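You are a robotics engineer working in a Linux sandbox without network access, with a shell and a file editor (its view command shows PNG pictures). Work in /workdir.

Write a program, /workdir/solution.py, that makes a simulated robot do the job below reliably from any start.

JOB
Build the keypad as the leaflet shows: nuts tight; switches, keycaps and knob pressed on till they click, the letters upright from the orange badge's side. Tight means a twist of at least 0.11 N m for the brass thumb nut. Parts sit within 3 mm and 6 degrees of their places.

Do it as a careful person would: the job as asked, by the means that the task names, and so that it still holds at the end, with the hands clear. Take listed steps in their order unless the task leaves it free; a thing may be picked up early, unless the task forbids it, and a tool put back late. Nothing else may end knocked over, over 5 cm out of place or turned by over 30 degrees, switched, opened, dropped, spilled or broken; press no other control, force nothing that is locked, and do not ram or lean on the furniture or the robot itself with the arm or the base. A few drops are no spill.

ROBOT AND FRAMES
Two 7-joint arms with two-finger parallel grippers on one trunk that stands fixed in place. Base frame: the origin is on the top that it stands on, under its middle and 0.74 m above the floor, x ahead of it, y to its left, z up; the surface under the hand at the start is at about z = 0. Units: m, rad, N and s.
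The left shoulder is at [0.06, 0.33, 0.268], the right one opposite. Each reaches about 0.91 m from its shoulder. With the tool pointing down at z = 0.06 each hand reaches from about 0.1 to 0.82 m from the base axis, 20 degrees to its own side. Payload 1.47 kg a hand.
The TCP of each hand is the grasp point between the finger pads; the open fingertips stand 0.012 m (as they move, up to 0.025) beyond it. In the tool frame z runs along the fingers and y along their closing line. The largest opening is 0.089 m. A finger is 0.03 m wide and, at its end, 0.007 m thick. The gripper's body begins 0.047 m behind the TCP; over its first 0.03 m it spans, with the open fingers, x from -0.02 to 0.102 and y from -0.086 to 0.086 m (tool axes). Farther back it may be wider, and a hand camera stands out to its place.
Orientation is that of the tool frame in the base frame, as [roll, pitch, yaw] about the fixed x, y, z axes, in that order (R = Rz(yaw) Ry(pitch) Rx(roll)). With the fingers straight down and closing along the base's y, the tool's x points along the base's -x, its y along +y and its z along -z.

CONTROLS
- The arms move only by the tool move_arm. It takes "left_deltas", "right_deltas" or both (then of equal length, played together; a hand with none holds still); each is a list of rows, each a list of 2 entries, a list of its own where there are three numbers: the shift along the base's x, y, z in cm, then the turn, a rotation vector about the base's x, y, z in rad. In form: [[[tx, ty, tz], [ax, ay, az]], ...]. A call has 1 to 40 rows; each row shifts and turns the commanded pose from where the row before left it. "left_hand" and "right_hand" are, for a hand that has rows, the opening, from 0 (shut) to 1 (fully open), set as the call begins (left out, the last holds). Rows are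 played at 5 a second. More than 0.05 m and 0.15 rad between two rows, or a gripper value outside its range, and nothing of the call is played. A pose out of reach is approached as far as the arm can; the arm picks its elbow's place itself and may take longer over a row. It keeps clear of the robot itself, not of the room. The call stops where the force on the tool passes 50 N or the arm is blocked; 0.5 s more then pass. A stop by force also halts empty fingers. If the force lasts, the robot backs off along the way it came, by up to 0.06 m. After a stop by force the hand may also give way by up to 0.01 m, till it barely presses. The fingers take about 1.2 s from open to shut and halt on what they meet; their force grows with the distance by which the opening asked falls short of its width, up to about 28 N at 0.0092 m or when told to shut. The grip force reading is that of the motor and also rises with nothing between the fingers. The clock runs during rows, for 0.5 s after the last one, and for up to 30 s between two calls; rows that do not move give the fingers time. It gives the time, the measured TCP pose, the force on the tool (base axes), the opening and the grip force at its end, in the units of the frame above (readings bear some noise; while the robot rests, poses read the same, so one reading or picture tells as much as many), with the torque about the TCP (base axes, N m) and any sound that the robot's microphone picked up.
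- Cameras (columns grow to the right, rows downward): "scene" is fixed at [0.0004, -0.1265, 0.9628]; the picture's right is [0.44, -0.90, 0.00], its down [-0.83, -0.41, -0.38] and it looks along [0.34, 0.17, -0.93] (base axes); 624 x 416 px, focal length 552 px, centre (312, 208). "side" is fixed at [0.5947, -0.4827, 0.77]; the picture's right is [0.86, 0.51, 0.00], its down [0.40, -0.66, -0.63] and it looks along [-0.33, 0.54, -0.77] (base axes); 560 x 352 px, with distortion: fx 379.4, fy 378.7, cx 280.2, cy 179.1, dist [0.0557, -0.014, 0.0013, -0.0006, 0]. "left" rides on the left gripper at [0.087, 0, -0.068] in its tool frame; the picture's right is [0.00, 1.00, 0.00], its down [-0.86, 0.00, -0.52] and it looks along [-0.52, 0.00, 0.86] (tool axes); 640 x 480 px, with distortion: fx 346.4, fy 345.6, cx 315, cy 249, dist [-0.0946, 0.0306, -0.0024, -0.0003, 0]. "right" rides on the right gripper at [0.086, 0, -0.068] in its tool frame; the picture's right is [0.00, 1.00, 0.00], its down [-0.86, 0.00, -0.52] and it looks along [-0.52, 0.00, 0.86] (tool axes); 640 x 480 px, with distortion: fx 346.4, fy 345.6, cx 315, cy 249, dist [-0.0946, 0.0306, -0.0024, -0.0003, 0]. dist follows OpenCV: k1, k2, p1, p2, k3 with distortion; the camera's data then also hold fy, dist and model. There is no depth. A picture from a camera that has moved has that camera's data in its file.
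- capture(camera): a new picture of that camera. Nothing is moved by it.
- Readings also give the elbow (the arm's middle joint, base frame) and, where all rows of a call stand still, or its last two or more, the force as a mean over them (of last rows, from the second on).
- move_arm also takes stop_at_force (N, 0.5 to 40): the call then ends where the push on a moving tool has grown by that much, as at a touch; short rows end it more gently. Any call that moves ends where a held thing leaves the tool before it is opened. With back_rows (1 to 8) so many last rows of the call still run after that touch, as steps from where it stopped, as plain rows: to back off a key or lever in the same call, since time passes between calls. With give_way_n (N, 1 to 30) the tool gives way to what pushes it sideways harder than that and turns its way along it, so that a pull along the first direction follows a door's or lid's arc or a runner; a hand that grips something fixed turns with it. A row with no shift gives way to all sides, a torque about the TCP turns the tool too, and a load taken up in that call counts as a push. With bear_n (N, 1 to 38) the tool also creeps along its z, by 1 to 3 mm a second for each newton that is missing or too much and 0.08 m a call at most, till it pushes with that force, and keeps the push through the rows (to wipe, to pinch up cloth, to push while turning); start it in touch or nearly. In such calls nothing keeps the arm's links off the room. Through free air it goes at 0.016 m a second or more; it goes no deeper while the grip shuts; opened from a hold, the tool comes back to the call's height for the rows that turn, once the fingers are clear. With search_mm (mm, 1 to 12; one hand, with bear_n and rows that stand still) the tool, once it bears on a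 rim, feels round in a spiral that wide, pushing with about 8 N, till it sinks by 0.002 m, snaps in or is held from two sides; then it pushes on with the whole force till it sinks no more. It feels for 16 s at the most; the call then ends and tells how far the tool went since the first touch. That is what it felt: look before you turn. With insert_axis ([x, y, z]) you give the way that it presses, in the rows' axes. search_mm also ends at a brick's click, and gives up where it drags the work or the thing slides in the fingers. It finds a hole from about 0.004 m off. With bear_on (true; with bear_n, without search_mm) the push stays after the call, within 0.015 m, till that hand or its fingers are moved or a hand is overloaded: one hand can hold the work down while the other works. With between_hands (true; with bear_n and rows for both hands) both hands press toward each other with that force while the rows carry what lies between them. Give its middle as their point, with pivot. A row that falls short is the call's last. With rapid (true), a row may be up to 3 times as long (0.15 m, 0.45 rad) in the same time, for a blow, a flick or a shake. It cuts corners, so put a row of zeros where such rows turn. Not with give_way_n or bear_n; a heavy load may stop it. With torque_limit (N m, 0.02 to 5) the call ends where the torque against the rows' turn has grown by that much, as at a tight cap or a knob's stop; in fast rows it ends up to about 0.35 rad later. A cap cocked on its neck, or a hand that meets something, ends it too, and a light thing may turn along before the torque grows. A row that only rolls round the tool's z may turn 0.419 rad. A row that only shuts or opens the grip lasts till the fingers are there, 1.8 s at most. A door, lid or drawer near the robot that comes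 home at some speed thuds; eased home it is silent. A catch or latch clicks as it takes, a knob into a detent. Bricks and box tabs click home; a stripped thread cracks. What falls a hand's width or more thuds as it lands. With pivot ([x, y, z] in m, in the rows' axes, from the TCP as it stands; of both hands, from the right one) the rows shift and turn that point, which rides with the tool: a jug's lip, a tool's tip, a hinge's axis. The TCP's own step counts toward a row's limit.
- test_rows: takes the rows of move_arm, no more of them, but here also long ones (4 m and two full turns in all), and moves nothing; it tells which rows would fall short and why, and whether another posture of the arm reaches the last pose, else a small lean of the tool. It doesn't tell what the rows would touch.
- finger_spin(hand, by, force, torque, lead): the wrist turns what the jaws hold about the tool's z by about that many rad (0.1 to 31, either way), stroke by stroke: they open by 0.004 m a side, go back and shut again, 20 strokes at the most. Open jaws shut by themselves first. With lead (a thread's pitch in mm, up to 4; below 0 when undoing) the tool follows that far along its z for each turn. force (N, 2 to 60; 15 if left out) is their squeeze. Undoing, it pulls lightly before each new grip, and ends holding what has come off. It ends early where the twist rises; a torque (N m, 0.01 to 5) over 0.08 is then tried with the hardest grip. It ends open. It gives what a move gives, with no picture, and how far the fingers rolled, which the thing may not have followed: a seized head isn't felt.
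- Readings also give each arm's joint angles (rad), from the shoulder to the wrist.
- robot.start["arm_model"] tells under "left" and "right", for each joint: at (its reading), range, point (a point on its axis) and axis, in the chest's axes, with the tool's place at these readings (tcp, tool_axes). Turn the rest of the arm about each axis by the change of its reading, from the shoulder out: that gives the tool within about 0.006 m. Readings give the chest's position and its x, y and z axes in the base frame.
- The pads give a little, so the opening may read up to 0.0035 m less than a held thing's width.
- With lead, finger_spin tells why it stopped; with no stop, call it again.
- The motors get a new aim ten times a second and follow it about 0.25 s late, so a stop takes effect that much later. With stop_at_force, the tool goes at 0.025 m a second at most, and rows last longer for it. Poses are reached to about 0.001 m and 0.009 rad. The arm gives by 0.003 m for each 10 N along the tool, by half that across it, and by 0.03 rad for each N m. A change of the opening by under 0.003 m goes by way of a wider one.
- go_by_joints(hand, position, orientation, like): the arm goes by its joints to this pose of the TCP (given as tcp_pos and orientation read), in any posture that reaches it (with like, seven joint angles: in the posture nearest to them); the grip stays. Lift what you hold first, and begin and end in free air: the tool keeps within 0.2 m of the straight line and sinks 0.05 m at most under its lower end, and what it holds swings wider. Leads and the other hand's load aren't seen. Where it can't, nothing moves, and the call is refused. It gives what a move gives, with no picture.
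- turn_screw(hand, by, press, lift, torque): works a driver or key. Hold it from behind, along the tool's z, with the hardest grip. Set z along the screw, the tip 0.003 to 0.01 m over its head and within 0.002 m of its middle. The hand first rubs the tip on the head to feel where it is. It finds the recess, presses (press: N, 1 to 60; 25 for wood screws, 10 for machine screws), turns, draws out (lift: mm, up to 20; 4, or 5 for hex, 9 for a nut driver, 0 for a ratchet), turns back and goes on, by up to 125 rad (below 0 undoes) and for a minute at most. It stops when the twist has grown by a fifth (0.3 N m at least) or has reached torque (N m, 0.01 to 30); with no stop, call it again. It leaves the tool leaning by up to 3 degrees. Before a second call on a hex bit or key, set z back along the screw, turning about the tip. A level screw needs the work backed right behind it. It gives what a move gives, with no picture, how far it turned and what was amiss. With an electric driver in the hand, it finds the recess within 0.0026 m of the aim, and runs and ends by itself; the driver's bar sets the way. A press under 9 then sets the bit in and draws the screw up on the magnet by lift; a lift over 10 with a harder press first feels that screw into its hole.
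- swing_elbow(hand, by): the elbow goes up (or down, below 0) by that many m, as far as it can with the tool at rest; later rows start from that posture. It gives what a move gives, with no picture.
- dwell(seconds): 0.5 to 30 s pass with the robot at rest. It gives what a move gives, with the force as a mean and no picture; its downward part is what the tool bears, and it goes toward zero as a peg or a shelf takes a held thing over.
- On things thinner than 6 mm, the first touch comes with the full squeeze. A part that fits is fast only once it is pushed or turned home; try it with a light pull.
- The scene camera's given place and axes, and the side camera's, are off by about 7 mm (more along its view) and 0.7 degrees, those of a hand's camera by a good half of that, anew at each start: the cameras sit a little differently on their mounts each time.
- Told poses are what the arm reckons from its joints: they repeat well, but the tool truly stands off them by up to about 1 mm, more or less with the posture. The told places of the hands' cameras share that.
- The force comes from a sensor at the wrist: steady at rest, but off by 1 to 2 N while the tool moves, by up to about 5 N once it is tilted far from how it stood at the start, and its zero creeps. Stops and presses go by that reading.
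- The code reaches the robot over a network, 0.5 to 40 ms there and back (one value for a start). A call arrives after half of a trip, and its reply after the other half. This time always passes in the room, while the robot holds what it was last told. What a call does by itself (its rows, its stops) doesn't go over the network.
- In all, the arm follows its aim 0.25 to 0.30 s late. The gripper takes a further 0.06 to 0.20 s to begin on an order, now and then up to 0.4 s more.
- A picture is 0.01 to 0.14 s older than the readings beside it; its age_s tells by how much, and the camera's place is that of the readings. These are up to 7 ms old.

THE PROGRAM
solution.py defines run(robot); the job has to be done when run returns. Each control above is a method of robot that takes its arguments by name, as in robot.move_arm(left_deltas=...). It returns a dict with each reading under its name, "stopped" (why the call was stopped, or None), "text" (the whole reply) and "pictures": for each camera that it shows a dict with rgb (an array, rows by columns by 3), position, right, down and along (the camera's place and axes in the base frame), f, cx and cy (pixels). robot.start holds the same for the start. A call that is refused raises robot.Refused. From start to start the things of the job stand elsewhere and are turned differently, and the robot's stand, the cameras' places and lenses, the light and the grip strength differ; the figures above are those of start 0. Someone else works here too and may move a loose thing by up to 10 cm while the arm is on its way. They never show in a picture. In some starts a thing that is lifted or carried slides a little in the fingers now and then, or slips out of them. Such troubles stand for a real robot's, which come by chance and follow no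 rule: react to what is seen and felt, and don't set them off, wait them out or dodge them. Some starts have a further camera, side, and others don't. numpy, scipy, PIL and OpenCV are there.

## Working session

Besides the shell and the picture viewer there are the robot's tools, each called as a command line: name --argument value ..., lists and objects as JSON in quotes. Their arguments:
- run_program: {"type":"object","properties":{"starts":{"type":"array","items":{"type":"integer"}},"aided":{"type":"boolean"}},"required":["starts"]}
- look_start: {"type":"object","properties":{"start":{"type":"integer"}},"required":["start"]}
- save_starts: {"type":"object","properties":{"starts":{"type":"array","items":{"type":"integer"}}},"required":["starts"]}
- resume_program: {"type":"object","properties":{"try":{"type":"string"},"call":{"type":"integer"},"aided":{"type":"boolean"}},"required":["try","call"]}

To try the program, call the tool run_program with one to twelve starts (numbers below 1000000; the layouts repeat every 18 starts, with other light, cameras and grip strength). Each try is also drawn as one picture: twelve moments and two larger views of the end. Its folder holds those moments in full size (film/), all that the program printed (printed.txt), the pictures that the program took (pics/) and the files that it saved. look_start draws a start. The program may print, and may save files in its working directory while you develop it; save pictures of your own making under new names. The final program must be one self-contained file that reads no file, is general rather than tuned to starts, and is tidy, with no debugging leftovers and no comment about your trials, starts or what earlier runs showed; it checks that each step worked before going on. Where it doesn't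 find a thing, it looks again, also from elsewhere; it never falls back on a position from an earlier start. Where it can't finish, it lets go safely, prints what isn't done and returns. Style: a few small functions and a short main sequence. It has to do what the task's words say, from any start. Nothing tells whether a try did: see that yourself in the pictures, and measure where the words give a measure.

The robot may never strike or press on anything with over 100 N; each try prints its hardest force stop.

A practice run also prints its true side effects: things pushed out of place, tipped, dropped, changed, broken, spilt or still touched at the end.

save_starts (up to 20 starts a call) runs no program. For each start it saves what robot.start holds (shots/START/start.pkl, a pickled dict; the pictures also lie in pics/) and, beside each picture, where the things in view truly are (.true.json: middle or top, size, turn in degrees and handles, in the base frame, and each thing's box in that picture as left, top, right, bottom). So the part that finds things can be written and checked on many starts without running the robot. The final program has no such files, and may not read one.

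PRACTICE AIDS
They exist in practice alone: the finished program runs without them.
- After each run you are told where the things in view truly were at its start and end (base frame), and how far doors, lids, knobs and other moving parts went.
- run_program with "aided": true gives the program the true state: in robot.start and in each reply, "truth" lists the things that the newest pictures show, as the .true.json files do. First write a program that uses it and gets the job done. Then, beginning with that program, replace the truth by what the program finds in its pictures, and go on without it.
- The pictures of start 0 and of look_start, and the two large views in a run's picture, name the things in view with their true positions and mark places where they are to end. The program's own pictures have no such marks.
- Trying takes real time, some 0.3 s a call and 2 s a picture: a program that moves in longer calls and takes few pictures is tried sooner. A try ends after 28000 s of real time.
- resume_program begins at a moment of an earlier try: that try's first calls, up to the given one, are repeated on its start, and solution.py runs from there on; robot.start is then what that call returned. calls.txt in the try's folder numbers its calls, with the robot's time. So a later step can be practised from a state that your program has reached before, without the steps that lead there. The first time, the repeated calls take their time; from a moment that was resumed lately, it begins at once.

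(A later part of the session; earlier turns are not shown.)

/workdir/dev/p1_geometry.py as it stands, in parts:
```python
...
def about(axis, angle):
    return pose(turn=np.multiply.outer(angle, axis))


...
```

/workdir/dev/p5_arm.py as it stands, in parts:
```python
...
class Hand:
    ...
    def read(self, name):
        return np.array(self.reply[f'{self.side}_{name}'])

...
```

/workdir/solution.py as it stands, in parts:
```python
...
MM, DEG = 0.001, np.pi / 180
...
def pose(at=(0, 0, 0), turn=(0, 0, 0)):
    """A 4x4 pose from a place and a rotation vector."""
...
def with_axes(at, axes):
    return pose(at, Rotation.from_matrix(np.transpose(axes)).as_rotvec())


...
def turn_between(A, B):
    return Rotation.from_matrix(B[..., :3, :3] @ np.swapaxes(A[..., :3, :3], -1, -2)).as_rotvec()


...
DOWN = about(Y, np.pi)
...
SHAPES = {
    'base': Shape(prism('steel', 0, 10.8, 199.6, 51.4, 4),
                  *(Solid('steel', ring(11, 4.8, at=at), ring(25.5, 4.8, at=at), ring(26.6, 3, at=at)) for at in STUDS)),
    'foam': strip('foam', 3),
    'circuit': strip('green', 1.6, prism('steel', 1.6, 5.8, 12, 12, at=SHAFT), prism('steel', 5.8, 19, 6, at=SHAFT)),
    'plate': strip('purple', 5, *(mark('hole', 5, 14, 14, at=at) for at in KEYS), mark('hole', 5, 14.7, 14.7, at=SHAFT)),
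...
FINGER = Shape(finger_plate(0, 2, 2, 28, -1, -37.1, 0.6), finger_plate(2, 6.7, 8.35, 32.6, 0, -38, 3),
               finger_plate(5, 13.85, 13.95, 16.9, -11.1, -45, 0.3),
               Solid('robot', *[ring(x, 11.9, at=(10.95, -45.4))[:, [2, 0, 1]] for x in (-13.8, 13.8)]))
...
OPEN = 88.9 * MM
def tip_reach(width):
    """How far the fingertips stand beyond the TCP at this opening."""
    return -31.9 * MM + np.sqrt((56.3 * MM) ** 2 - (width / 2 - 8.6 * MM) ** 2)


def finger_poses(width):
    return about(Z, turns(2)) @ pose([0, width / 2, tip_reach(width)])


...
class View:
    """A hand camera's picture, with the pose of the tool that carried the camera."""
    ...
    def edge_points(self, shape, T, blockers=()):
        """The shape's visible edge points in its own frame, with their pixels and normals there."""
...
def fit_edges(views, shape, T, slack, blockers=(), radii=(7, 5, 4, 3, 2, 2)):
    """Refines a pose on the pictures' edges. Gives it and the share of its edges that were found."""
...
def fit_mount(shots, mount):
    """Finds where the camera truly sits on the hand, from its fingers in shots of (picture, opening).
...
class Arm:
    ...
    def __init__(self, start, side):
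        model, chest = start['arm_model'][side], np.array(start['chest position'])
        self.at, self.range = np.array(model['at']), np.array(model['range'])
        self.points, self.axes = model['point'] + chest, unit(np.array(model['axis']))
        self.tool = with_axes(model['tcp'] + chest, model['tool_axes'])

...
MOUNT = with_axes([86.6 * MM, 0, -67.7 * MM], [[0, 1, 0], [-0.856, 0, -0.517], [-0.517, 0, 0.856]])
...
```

View /workdir/tmp/m224.png

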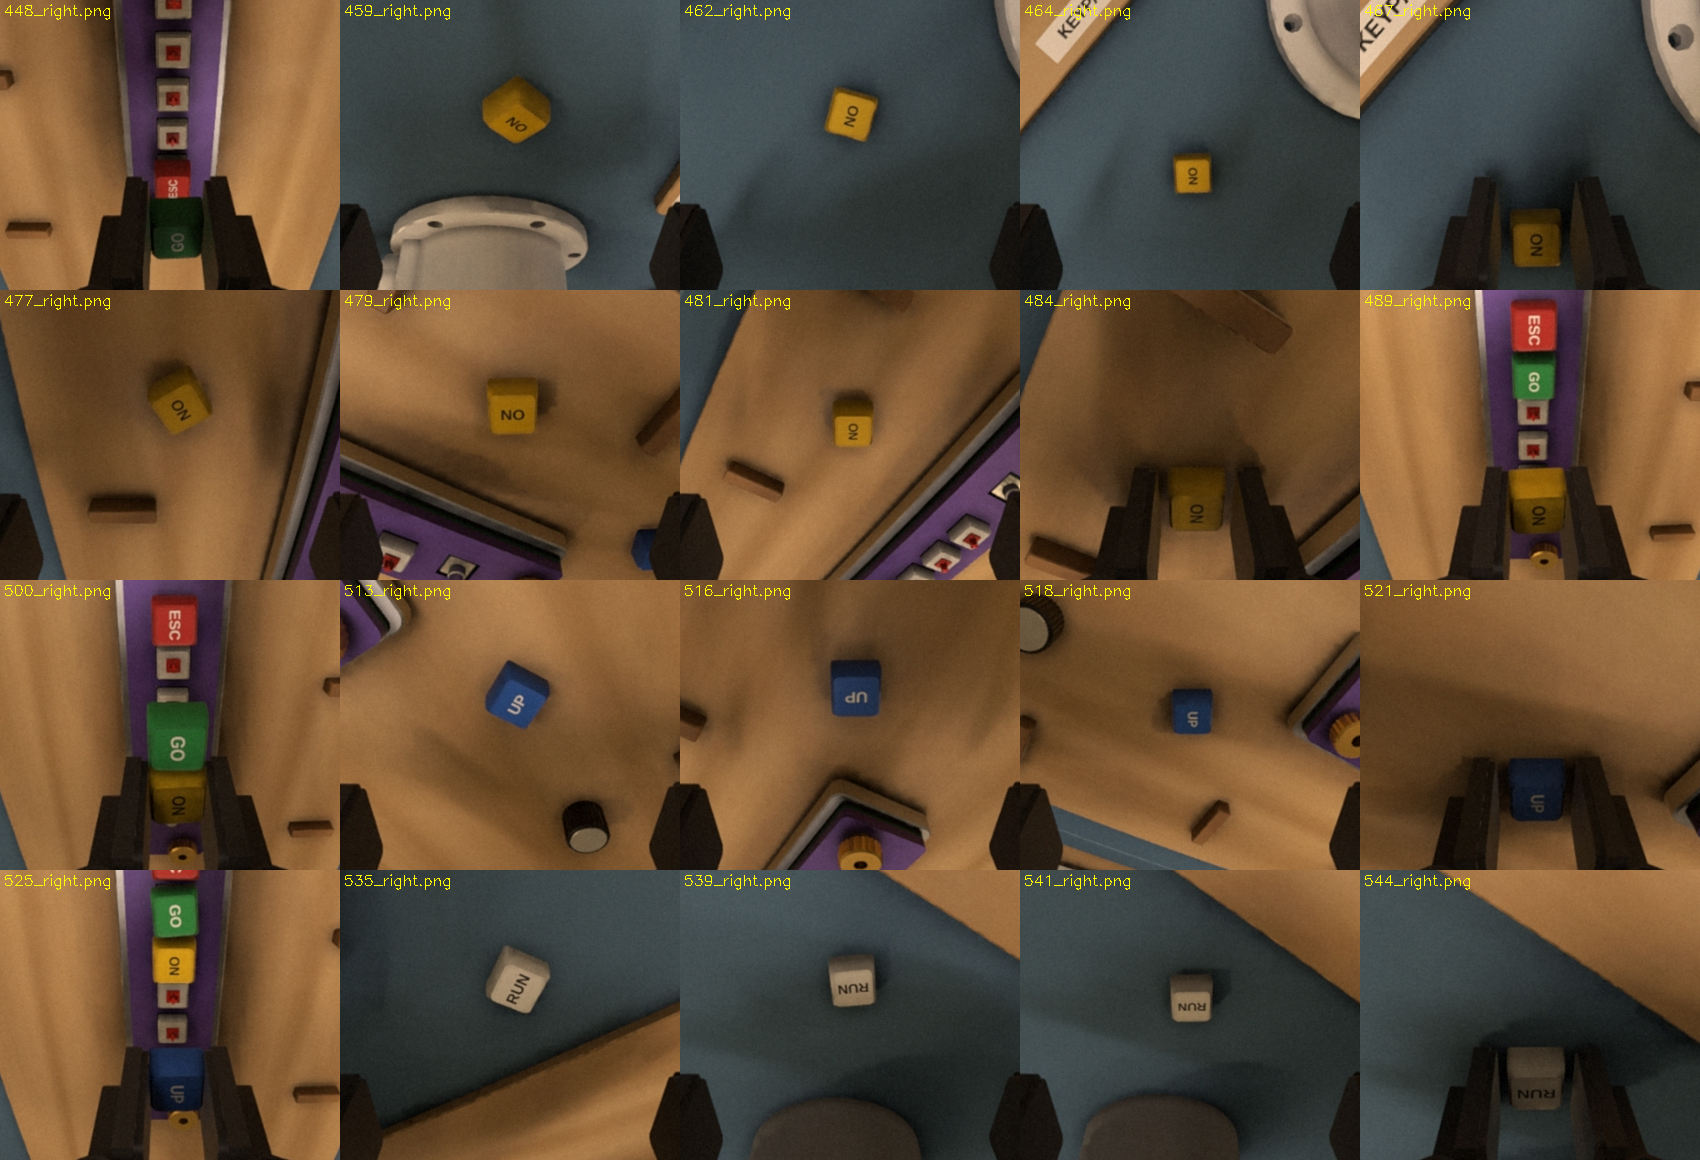

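```bash
cd /workdir; cat > tmp/g1.py <<'EOF'
import sys; sys.path.insert(0,'/workdir')
from solution import *
import json, glob
np.set_printoptions(precision=1,suppress=True,linewidth=200)
D='/workdir/runs/044_start224/pics/'
def pic(n):
    p=json.load(open(D+n+'.json')); p['rgb']=cv2.imread(D+n+'.png')[...,::-1].copy(); return p
def tool_of(p): return with_axes(p['position'],[p['right'],p['down'],p['along']]) @ inv(MOUNT)
fs=sorted(glob.glob(D+'*right.png'))[:6]; print([f.split('/')[-1] for f in fs])
names=[f.split('/')[-1][:-4] for f in fs if not f.split('/')[-1].startswith('000')][:3]
mount,share=fit_mount([(pic(n),w) for n,w in zip(names,(22*MM,50*MM,OPEN))],MOUNT); print(names,share,(mount-MOUNT)[:3,3]*1e3)
def fit(n,kind,guesses,width=0.0172):
    p=pic(n); v=View(p,pose(),mount,width); best=[]
    for g in guesses:
        T,s=fit_edges([v],SHAPES[kind],g,[0.3*MM,0.3*MM,2*MM,0.05,0.05,0.02] if 0 else [2*MM]*3+[0.05]*3)
        best.append((s,T))
    s,T=max(best,key=lambda b:b[0]); print(n,kind,'share',round(s,2),'in tool',T[:3,3]*1e3,np.degrees(turn_between(guesses[0],T)))
    return v,T
out=[]
for n,items in (('448_right',[('green',4)]),('489_right',[('yellow',-4)]),('500_right',[('yellow',-4),('green',-23)]),('525_right',[('blue',-4)])):
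    im=cv2.resize(pic(n)['rgb'][...,::-1],None,fx=3,fy=3,interpolation=cv2.INTER_CUBIC)
    for kind,x in items:
        gs=[pose([(x+dx)*MM,0,tip_reach(0.0182)+(2+dz)*MM])@DOWN for dx in (0,-2,2,-4,4) for dz in (0,-3,3)]
        v,T=fit(n,kind,gs)
        for uv in v.edge_points(SHAPES[kind],T)[1]: cv2.circle(im,tuple((uv*3+1).round().astype(int).tolist()),1,(255,255,255),-1)
    for F in finger_poses(0.0172):
        for uv in v.edge_points(FINGER,F)[1]: cv2.circle(im,tuple((uv*3+1).round().astype(int).tolist()),1,(0,255,255),-1)
    out.append(im[600:1200,760:1200])
cv2.imwrite('/workdir/tmp/g1.png',np.hstack(out)); print(tip_reach(0.0182))
EOF
python3 tmp/g1.py
```

```text
['000_right.png', '024_right.png', '026_right.png', '028_right.png', '029_right.png', '032_right.png']
['024_right', '026_right', '028_right'] 0.28504359490274983 [-4.5 -3.1  4.1]
448_right green share 0.86 in tool [-3.3 -0.  24.9] [ 1.4  1.1 -0.5]
489_right yellow share 0.95 in tool [ 4.5 -0.2 24.8] [ 3.   0.3 -0.1]
500_right yellow share 0.65 in tool [ 0.8 -0.3 27.9] [ 2.5 -2.4 -0.3]
500_right green share 0.41 in tool [-23.   -1.5  22.6] [-0.1  2.3  0.1]
525_right blue share 0.94 in tool [ 3.6 -0.1 26.4] [0.8 0.6 0.4]
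0.024397779707551526
```

View /workdir/tmp/g1.png

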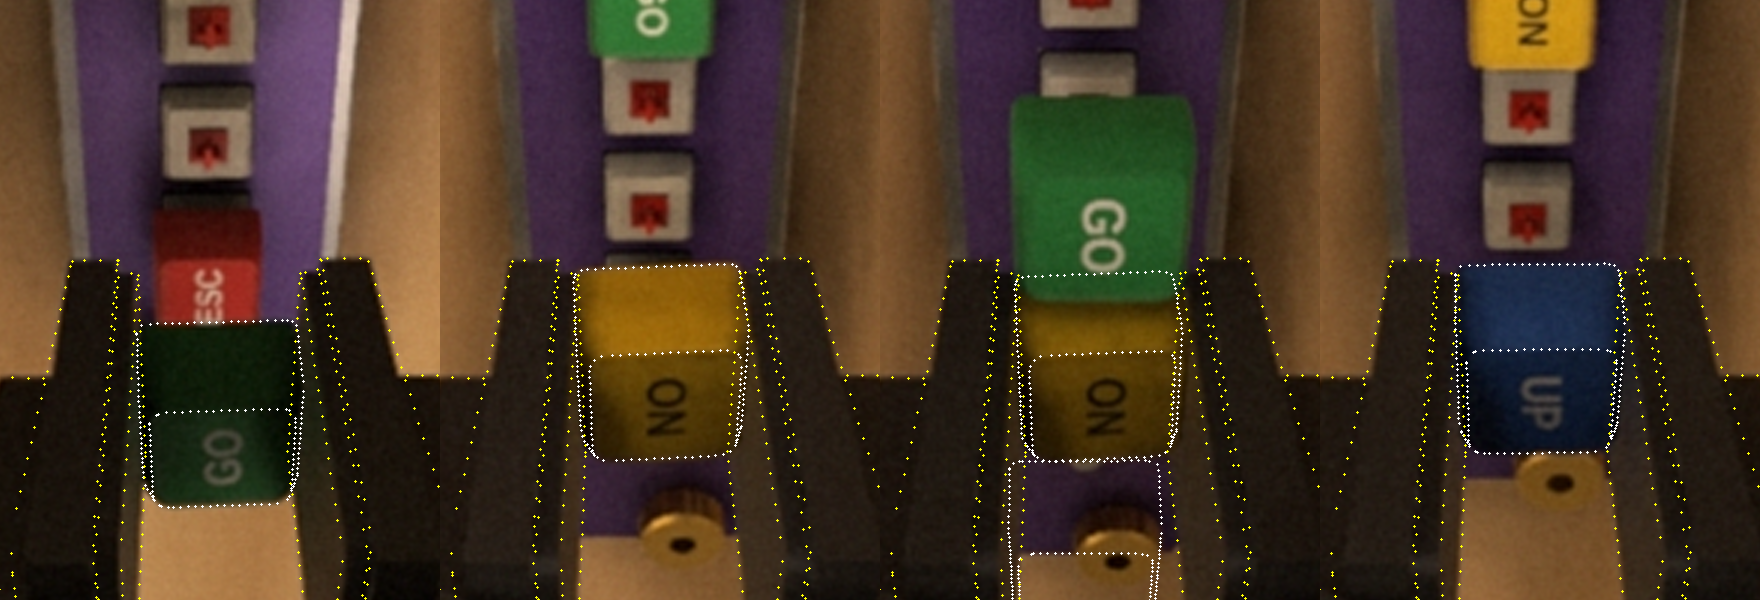

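```bash
cd /workdir; cat > tmp/g2.py <<'EOF'
exec(open('/workdir/tmp/g1.py').read().split("out=[]")[0])
gs=[pose([(23+dx)*MM,0,tip_reach(0.0182)+(2+dz)*MM])@DOWN@about(Y,a) for dx in (0,-2,2,-4,4) for dz in (0,-3,3,-6) for a in (0,-0.2,0.2)]
fit('500_right','green',gs)
EOF
python3 tmp/g2.py; for d in runs/03[5-9]* runs/04[01]*; do [ -f $d/out.txt ] && awk -v d=$d '/^== STEP/{s=$3} /heard.*pop/{print d, s, $0}' $d/out.txt; done | cut -c1-130,200-420 | head -40; grep -h "heard" runs/041*/out.txt | sed 's/.*heard/heard/' | cut -c1-70 | sed 's/[0-9.]\+/N/g' | sort | uniq -c | sort -rn | head -20
```

```text
['000_right.png', '024_right.png', '026_right.png', '028_right.png', '029_right.png', '032_right.png']
['024_right', '026_right', '028_right'] 0.28504359490274983 [-4.5 -3.1  4.1]
500_right green share 0.86 in tool [23.9  0.  27.8] [0.1 2.5 0.5]
runs/039_start162 switch     #302 mo r [315.2  40.6  55.8] y88 l-0 _hand=0.241 F[ 0.6  0.8 -0.4] Tz -0.01 w 21.6 q [0.96, 0.22, 0.
runs/039_start162 switch     #319 mo r [314.9  43.1  58.1] y89 l5 force=7 F[ 0.   2.5 -0.1] Tz -0.01 w 14.4 q [1.03, 0.26, -0.05,  the force on the tool changed by as much as  ['heard: pop']
runs/039_start162 switch     #338 mo r [316.3  44.6  62.4] y-91 l15 force=7 F[0.5 0.9 5.3] Tz 0.0 w 14.4 q [0.92, 0.15, 0.04, 2.48force on the tool changed by as much as  ['heard: pop']
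runs/039_start167 switch     #323 mo r [300.1 -42.2  54.7] y-90 l-0 _hand=0.241 F[0.  0.1 0.3] Tz 0.01 w 21.5 q [0.82, 0.03, 0.06,
runs/039_start170 switch     #418 mo r [ 402.1 -326.3   46.9] y-150 l-0 _hand=0.241 F[-0.5  0.9  0.8] Tz -0.01 w 21.6 q [0.06, -0.
runs/039_start170 switch     #435 mo r [ 398.6 -327.    98.3] y-151 l5 force=7 F[-0.2  0.9  0.5] Tz -0.02 w 14.4 q [0.0, -0.26, -0
runs/039_start171 switch     #251 mo l [339.3 148.5  55.1] y-97 l1 _hand=0.241 F[0.4 0.7 0.7] Tz 0.02 w 21.7 q [0.53, -0.09, 0.05,
runs/039_start171 green     #444 mo l [341.6 168.  119.1] y-98 l0 force=7 F[ 0.   0.5 -0.1] Tz 0.04 w 17.1 q [0.49, -0.32, 0.04, 2
runs/039_start171 green     #453 mo l [341.6 168.6 119.5] y-98 l-1 force=7 F[ 0.1  0.4 -0.4] Tz 0.04 w 17.1 q [0.47, -0.32, 0.05, 
runs/039_start171 green     #462 mo l [342.1 168.5 119.4] y-98 l-1 force=7 F[ 0.3  0.1 -0.1] Tz 0.04 w 17.1 q [0.5, -0.32, 0.01, 2
runs/039_start171 blue     #538 mo r [337.  127.8  66.7] y-98 l0 force=15 F[-0.7 -0.5  3. ] Tz 0.02 w 17.9 q [0.98, 0.43, 0.05, 1.: the force on the tool changed by as much as ['heard: pop']
runs/039_start172 switch     #316 mo l [293.6 -20.6  54.7] y-120 l1 _hand=0.241 F[0.3 0.1 0.4] Tz 0.0 w 21.6 q [0.94, 0.16, 0.05, 
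runs/039_start172 switch     #333 mo l [293.1 -20.7  56.9] y-121 l5 force=7 F[0.1 0.5 1.9] Tz 0.0 w 14.4 q [0.96, 0.17, 0.04, 2.38force on the tool changed by as much as w ['heard: pop']
runs/039_start172 switch     #352 mo l [291.8 -21.7 105.7] y59 l-5 force=7 F[0.1 0.  0.2] Tz 0.0 w 14.4 q [0.82, 0.06, 0.2, 2.35, 
runs/041_start181 switch     #327 mo r [329.8  14.6  54.7] y-90 l0 _hand=0.24 F[-0.3 -0.2 -0.3] Tz 0.0 w 21.6 q [0.86, 0.2, 0.04, 
runs/041_start184 red     #596 mo l [314.   62.   64.3] y-91 l0 force=5 F[ 0.4 -0.4  0.7] Tz -0.01 w 17.9 q [0.69, -0.02, 0.13, 2.he force on the tool changed by as much as w ['heard: pop']
    134 heard: snap']
      2 heard: pop']
```

View /workdir/runs/044_start232/film.png

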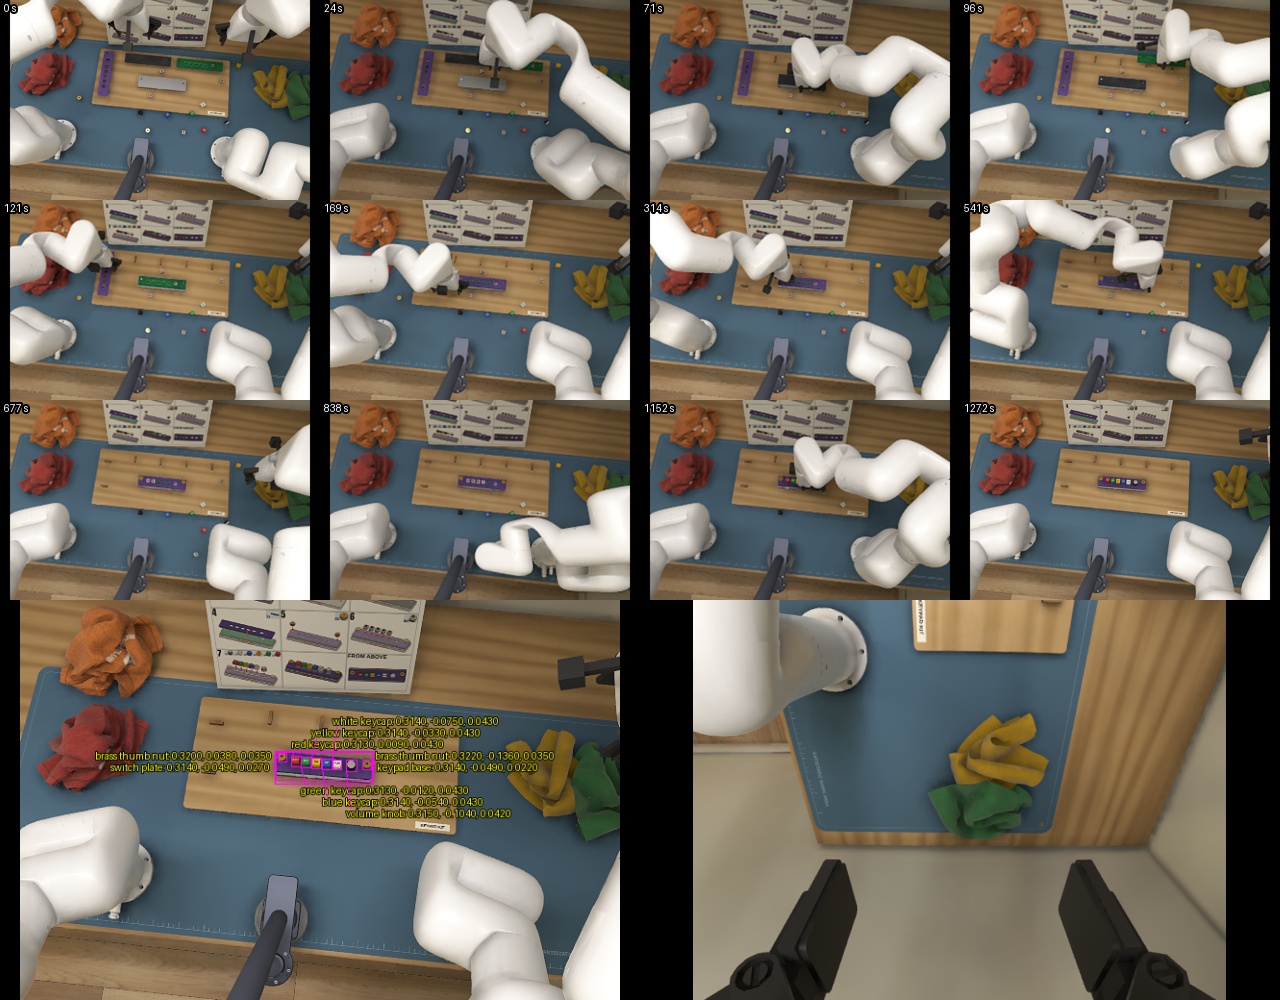

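```bash
cd /workdir; sed -n '/== STEP green/,/== STEP white/p' runs/039_start171/out.txt | sed 's/ q \[[^]]*\]//; s/the force on the tool changed by as much as[^\[]*/STOP/; s/stopped ([a-z ]*)://' | cut -c1-190 | grep -v " go [lr]" | sed -n '1,200p' | grep -E "FASTEN|heard|GRASP|STEP|Trying|bear|bring" ; echo; grep -B12 -A22 "#596" runs/041_start184/out.txt | sed 's/ q \[[^]]*\]//; s/the force on the tool changed by as much as[^\[]*/STOP/; s/stopped ([a-z ]*)://' | cut -c1-220
```

```text
== STEP green call 406 t 1985
 GRASP green left hold [12.5 -0.  27.3] w 18
 GRASP green left hold [ 4.   0.  26.4] w 18
  bring green pic 107 share 0.45 moved [-0.   0.7 -0.3] [-0.   0.2  0.4] 
    #442 mo l [341.5 168.   69. ] y-98 l0 ear_n=12 ch_mm=3 F[0.4 0.4 0.5] Tz 0.04 w 17.1 t 983/2081/55 stopped in row 3 (left hand): it sank and bears again, or is held from two  ['the left 
 FASTEN press_on gap 9.7 -> 4.6 False
    #444 mo l [341.6 168.  119.1] y-98 l0 force=7 F[ 0.   0.5 -0.1] Tz 0.04 w 17.1 t 988/2090/55  ['heard: pop']
  bring green pic 108 share 0.46 moved [ 0.  -0.1 -0.3] [0.  0.4 0.5] 
    #451 mo l [341.4 168.4  69.2] y-98 l-0 ear_n=12 ch_mm=3 F[0.4 0.  0.4] Tz 0.04 w 17.1 t 999/2108/56 stopped in row 3 (left hand): it sank and bears again, or is held from two  ['the left
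 FASTEN press_on gap 9.7 -> 4.3 False
    #453 mo l [341.6 168.6 119.5] y-98 l-1 force=7 F[ 0.1  0.4 -0.4] Tz 0.04 w 17.1 t 1004/2118/56  ['heard: pop']
  bring green pic 109 share 0.49 moved [0. 0. 0.] [-0.   0.2  0.3] 
    #460 mo l [341.9 168.4  69.5] y-98 l-1 ear_n=12 ch_mm=3 F[0.4 0.6 0.2] Tz 0.02 w 17.1 t 1014/2137/58 stopped in row 3 (left hand): it sank and bears again, or is held from two  ['the lef
 FASTEN press_on gap 10.0 -> 4.8 False
Trying again: the green does not go into its place.
    #462 mo l [342.1 168.5 119.4] y-98 l-1 force=7 F[ 0.3  0.1 -0.1] Tz 0.04 w 17.1 t 1019/2148/58  ['heard: pop']
 GRASP green left hold [-4.  -0.  26.4] w 18
  bring green pic 116 share 0.92 moved [0.  0.1 0.3] [-0.   0.3  0.2] 
    #491 mo l [342.3 168.3  62.6] y83 l-0 ear_n=12 ch_mm=3 F[0.1 0.8 0.4] Tz 0.03 w 17.9 t 1071/2236/66 stopped in row 3 (left hand): it sank and bears again, or is held from two  ['the left
 FASTEN press_on gap 9.3 -> -1.6 True
== STEP yellow call 494 t 2245
 GRASP yellow right hold [-4.  -0.  26.4] w 18
  bring yellow pic 121 share 0.86 moved [0.1 0.1 0.1] [0.  0.5 0.1] 
    #514 mo r [339.7 147.9  62.9] y82 l0 ear_n=12 ch_mm=3 F[0.2 0.9 0.7] Tz 0.02 w 17.9 t 1111/2300/69 stopped in row 3 (right hand): it sank and bears again, or is held from two ['the right
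 FASTEN press_on gap 10.0 -> -1.3 True
== STEP blue call 517 t 2313
 GRASP blue right hold [ 4.   0.  26.4] w 18
  bring blue pic 126 share 0.85 moved [ 0.  -0.  -0.6] [ 0.   0.4 -0. ] 
    #537 mo r [337.  127.5  66.1] y-97 l0 ear_n=12 ch_mm=3 F[0.6 1.1 0.1] Tz 0.05 w 17.9 t 1150/2380/71 stopped in row 3 (right hand): it sank and bears again, or is held from two ['the righ
    #538 mo r [337.  127.8  66.7] y-98 l0 force=15 F[-0.7 -0.5  3. ] Tz 0.02 w 17.9 t 1153/2390/71 stopped in row 13 (right hand): STOP['heard: pop']
 FASTEN press_on gap 9.4 -> 3.1 False
  bring blue pic 127 share 0.86 moved [ 0.  -0.  -0.1] [-0.  0.  0.] 
    #548 mo r [336.6 126.   65.5] y-97 l1 ear_n=12 ch_mm=3 F[0.3 1.5 0.6] Tz 0.01 w 17.9 t 1176/2448/73 stopped in row 3 (right hand): it sank and bears again, or is held from two ['the righ
 FASTEN press_on gap 10.3 -> -0.1 True
== STEP white call 551 t 2464

    #585 go l [305.5  44.5  95.4] y-120 l0  F[ 0.4 -0.1  0.1] Tz -0.01 w 89.0 t 1266/2164/131  
  inspect red pic 168 share 0.86 col 0.78 [316.9  66.3  36.8] yaw -91.6 tilt 0.0 
    #587 go l [316.5  62.2 113.2] y-92 l0  F[ 0.2 -0.3 -0.7] Tz -0.01 w 89.0 t 1268/2168/131  
 GRASP red left hold [ 4.   0.  26.4] w 18
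  follow red pic 169 share 0.79 moved [0.2 0.5 0. ] [0. 0. 0.] 
    #589 mo l [317.2  62.1  83.4] y-91 l0 _hand=0.283 F[ 0.2 -0.2 -0.2] Tz -0.01 w 25.0 t 1270/2171/131  
    #590 mo l [316.9  62.3  62.9] y-91 l0 force=4 F[ 0.4 -0.2  0. ] Tz -0.01 w 25.0 t 1272/2173/131  
  follow red pic 170 share 0.91 moved [-0.3 -0.3  0. ] [-0.  -0.  -0.1] 
    #592 mo l [316.9  62.2  63.1] y-92 l0 _hand=0.07 F[ 0.4 -0.1  0.2] Tz -0.06 w 17.9 t 1273/2176/131  
    #593 mo l [317.   62.2  63.1] y-92 l0 force=7 F[ 0.4 -0.3  0.4] Tz -0.06 w 17.9 t 1274/2181/131 stopped in row 5 (left hand): STOP
    #594 mo l [313.5  62.5  63. ] y-91 l0 ear_n=12 ch_mm=3 F[0.  0.2 0.3] Tz 0.01 w 17.9 t 1282/2206/131 stopped in row 3 (left hand): it sank and bears again, or is held from two  ['the left tool went since the first to
    #595 mo l [313.6  62.4  63. ] y-91 l0 force=15 F[ 0.2 -0.5  0.4] Tz 0.01 w 17.9 t 1285/2214/131 stopped in row 13 (left hand): STOP
    #596 mo l [314.   62.   64.3] y-91 l0 force=5 F[ 0.4 -0.4  0.7] Tz -0.01 w 17.9 t 1287/2219/131 stopped in row 6 (left hand): STOP['heard: pop']
 FASTEN press_on gap 0.3 -> 1.5 False
    #597 mo l [312.7  62.6 114.1] y-91 l0 force=7 F[ 0.  -0.8 -0.7] Tz -0.01 w 17.9 t 1289/2224/131  
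    #598 go l [317.4  62.3 112.6] y-92 l0  F[ 0.  -0.3 -0.4] Tz -0.02 w 17.9 t 1290/2225/131  
  bring red pic 171 share 0.95 moved [-0.   0.1 -0.1] [-0.1 -0.1  0.3] 
    #600 mo l [315.8  61.8 112.7] y-93 l0  F[ 0.2  0.3 -0.6] Tz -0.01 w 17.9 t 1292/2230/132  
    #601 mo l [316.8  61.8  72.7] y-92 l0  F[ 0.3 -0.2 -0.2] Tz -0.01 w 17.9 t 1294/2234/132  
    #602 mo l [316.9  61.5  66.6] y-92 l0 force=7 F[ 0.1 -0.1 -0.1] Tz -0.01 w 17.9 t 1297/2240/132 stopped in row 11 (left hand): STOP
    #603 mo l [313.6  62.3  62.7] y-92 l1 ear_n=12 ch_mm=3 F[ 0.3 -0.5  0.5] Tz 0.01 w 17.9 t 1302/2257/132 stopped in row 3 (left hand): it sank and bears again, or is held from two  ['the left tool went since the first
    #604 mo l [313.7  62.2  62.7] y-92 l1 force=15 F[ 0.2 -0.4  0.6] Tz 0.0 w 17.9 t 1305/2265/132 stopped in row 13 (left hand): STOP
 FASTEN press_on gap 9.8 -> -0.2 True
    #605 mo l [313.7  62.3  62.6] y-92 l1 _hand=0.28 F[ 0.1 -0.2  0. ] Tz -0.01 w 24.3 t 1306/2267/132  
    #606 mo l [313.4  62.7 112.9] y-92 l1 force=7 F[ 0.5 -0.2 -0.3] Tz -0.01 w 24.3 t 1309/2269/132  
== STEP green call 606 t 2269
    #607 mo l [313.5  62.7 112.8] y-92 l1 _hand=1.0 F[ 0.2 -0.3 -0.1] Tz -0.01 w 88.3 t 1310/2271/132  
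    #608 go l [ 103.8 -148.9   52.2] y-180 l-0  F[-0.1  0.  -0.7] Tz -0.01 w 88.3 t 1312/2273/133  
    #610 go l [ 143.3 -127.    52.2] y60 l0  F[ 0.2 -0.1 -0.3] Tz -0.01 w 88.3 t 1316/2277/133  
  inspect green pic 173 share 0.97 col 0.99 [ 130.1 -148.5   -1.9] yaw -34.9 tilt 0.0 
    #612 go l [ 134.  -150.4   74.7] y-215 l0  F[ 0.2 -0.5 -0.1] Tz -0.02 w 88.3 t 1318/2281/133  
 GRASP green left hold [-4.  -0.  26.4] w 18
  follow green pic 174 share 0.92 moved [-0.7 -0.6  0. ] [0.  0.  0.9] 
    #614 mo l [ 133.2 -150.3   44.6] y-214 l-0 _hand=0.283 F[ 0.3 -0.3 -0.1] Tz -0.01 w 25.3 t 1320/2284/133  
    #615 mo l [ 133.2 -150.5   24.5] y-214 l-0 force=4 F[ 0.  -0.4 -0.2] Tz -0.01 w 25.3 t 1322/2286/133  
```

```bash
cd /workdir; for k in switch green yellow blue white red; do echo $k $(cat runs/041*/out.txt runs/039*/out.txt | awk -v k=$k '/^ GRASP/{g=$0} /^  bring/{if (g ~ "GRASP "k) print g; g=""}' | sed 's/.*hold \[ *//' | awk '{print int($1*2)/2}' | sort -n | uniq -c | tr '\n' ';'); done; grep -n "STEPS" -r dev/*.py tmp/y2.py | cut -c1-150; cat dev/s.sh; cat dev/load.py
```

```text
switch 50 -3.5; 20 0; 37 3.5;
green 11 -4; 10 4;
yellow 14 -4; 6 4;
blue 8 -4; 12 4;
white 10 -4; 10 4;
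red 19 0; 3 4;
dev/drop.py:4:if NUM % 2: STEPS = [s for s in STEPS if s[0] != 'nut']
dev/drop2.py:4:STEPS = STEPS[:3]
dev/nonut.py:3:STEPS = [s for s in STEPS if s[0] != 'nut']
dev/p7_job.py:64:STEPS = ([('foam', (0, 0), 11.7), ('circuit', (0, 0), 14.7), ('plate', (0, 0), 16.3)] + [('nut', at, 21.3) for at in STUDS]
dev/p7_job.py:400:        for kind, at, height in STEPS:
dev/p7_job.py:404:        print(f'Stopped: {trouble}. Not done:', ', '.join(step[0] for step in STEPS[len(bench.room.fitted):]))
dev/resume.py:16:    for k, at, h in STEPS[:len(l['fitted'])]: shape = shape.joined(SHAPES[k], pose(np.r_[at, h] * MM))
tmp/y2.py:4:    STEPS=[x for x in globals()["STEPS"] if x[0]!="nut" or "nut" in fitted]
tmp/y2.py:6:    for (k,at,h) in STEPS[:len(fitted)]: s=s.joined(SHAPES[k],pose(np.r_[at,h]*MM))
#!/bin/bash
# one-screen summary of a batch
for d in /workdir/runs/$1*; do echo "## $(basename $d) $(grep -c '^== STEP' $d/out.txt) steps; $(grep -E '^END' $d/out.txt)"; grep -E '^(== STEP|Trying|Stopped|The keypad|Traceback|[A-Za-z]*Error| SHIFT| DROP| SHOVE)' $d/out.txt | awk '/^== STEP/{s=$3; next} /^ SHIFT/{print s": shift "$2; next} /^ SHOVE/{print s": SHOVE"; next} /^ DROP/{print s": DROP "$2; next} {sub(/Trying again: /,""); print s": "$0}' | uniq -c | sed 's/^ *1 //; s/^ *\([0-9]*\) /\1x /' | cut -c1-${2:-90} | head -${3:-14} | tr '\n' '|'; echo; done
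import sys, pickle, glob, time, json, os
for f in sorted(glob.glob('/workdir/dev/p[0-9]_*.py')): exec(compile(open(f).read(),f,'exec'))
np.set_printoptions(precision=3, suppress=True, linewidth=200)
def told_cam(p): return with_axes(p['position'],[p['right'],p['down'],p['along']])
def told_tool(r,h): return pose(r[h+'_tcp_pos'],Rotation.from_euler('xyz',r[h+'_orientation']).as_rotvec())
def overlay(v,items,box=None,k=3,step=1.5*MM):
    """items: (shape,T)"""
    uv=np.vstack([v.edge_points(s,T)[1] for s,T in items]+[np.zeros((0,2))])
    if box is None: box=(0,0,640,480)
    elif np.isscalar(box): c=(uv.max(0)+uv.min(0))/2 if len(uv) else np.array([320,240]); box=(c[0]-box,c[1]-box,c[0]+box,c[1]+box)
    x0,y0=int(box[0]),int(box[1]); w,h=int(round(box[2]-box[0])),int(round(box[3]-box[1]))
    im=cv2.warpAffine(v.rgb[:,:,::-1].astype(np.uint8),np.array([[k,0,-k*x0+(k-1)/2],[0,k,-k*y0+(k-1)/2]],float),(k*w,k*h),flags=cv2.INTER_CUBIC)
    for u in uv: cv2.circle(im,tuple(np.round((k*(u-[x0,y0])+(k-1)/2)*16).astype(int)),12,(255,0,255),-1,cv2.LINE_AA,4)
    return im
def sheet(ims,cols,path='/workdir/tmp/a.png'):
    h=max(i.shape[0] for i in ims); w=max(i.shape[1] for i in ims)
    out=np.zeros((-(-len(ims)//cols)*h,cols*w,3),np.uint8)
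    for n,i in enumerate(ims): out[n//cols*h:n//cols*h+i.shape[0],n%cols*w:n%cols*w+i.shape[1]]=i
    cv2.imwrite(path,out)
def text(im,s,y=12):
    im=np.ascontiguousarray(im); cv2.putText(im,s,(2,y),0,0.42,(0,0,0),3); cv2.putText(im,s,(2,y),0,0.42,(255,255,255),1); return im
def read_log(run):
    out=[]
    with open(glob.glob(f'/workdir/runs/{run}/log.pkl')[0],'rb') as f:
        while True:
            try: out.append(pickle.load(f))
            except Exception: break
    casts={}
    for l in out:
        if 'cast' not in l:
            if l['cam'] not in casts: casts[l['cam']]=colour_cast(cv2.imdecode(l['pic']['rgb'],1))
            l['cast']=casts[l['cam']]
    return out
def view_of(l):
    p=dict(l['pic']); p['rgb']=cv2.imdecode(p['rgb'],1); return View(p,l['tool'],l['mount'],l['width'],l.get('cast',0.0))
def ps(T): return f'{(T[:3,3]*1e3).round(1)} {np.degrees(Rotation.from_matrix(T[:3,:3]).as_euler("xyz")).round(1)}'
def rectify(v,F,a,b,k=2.0,ticks=20,gamma=0.7):
    """plane x-y of frame F; a,b ranges in mm; a runs right, b runs up"""
    A=np.arange(a[0],a[1],1/k); B=np.arange(b[1],b[0],-1/k)
    P=np.stack([*np.meshgrid(A,B),np.zeros((len(B),len(A)))],-1)*MM
    uv=v.project(apply(F,P)).astype(np.float32)
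    im=cv2.remap(np.uint8(255*(v.rgb[:,:,::-1]/255)**gamma),uv,None,cv2.INTER_CUBIC)
    if ticks:
        o=im.copy()
        for x in range(-1000,1000,ticks):
            if a[0]<=x<a[1]: cv2.line(o,(int((x-a[0])*k),0),(int((x-a[0])*k),len(B)),(255,0,255),1); cv2.putText(im,str(x),(int((x-a[0])*k)+1,10),0,0.3,(0,0,255)); cv2.putText(o,str(x),(int((x-a[0])*k)+1,10),0,0.3,(0,0,255))
            if b[0]<=x<b[1]: cv2.line(o,(0,int((b[1]-x)*k)),(len(A),int((b[1]-x)*k)),(255,0,255),1); cv2.putText(im,str(x),(1,int((b[1]-x)*k)-1),0,0.3,(0,0,255)); cv2.putText(o,str(x),(1,int((b[1]-x)*k)-1),0,0.3,(0,0,255))
        im=cv2.addWeighted(im,0.7,o,0.3,0)
    return im
```

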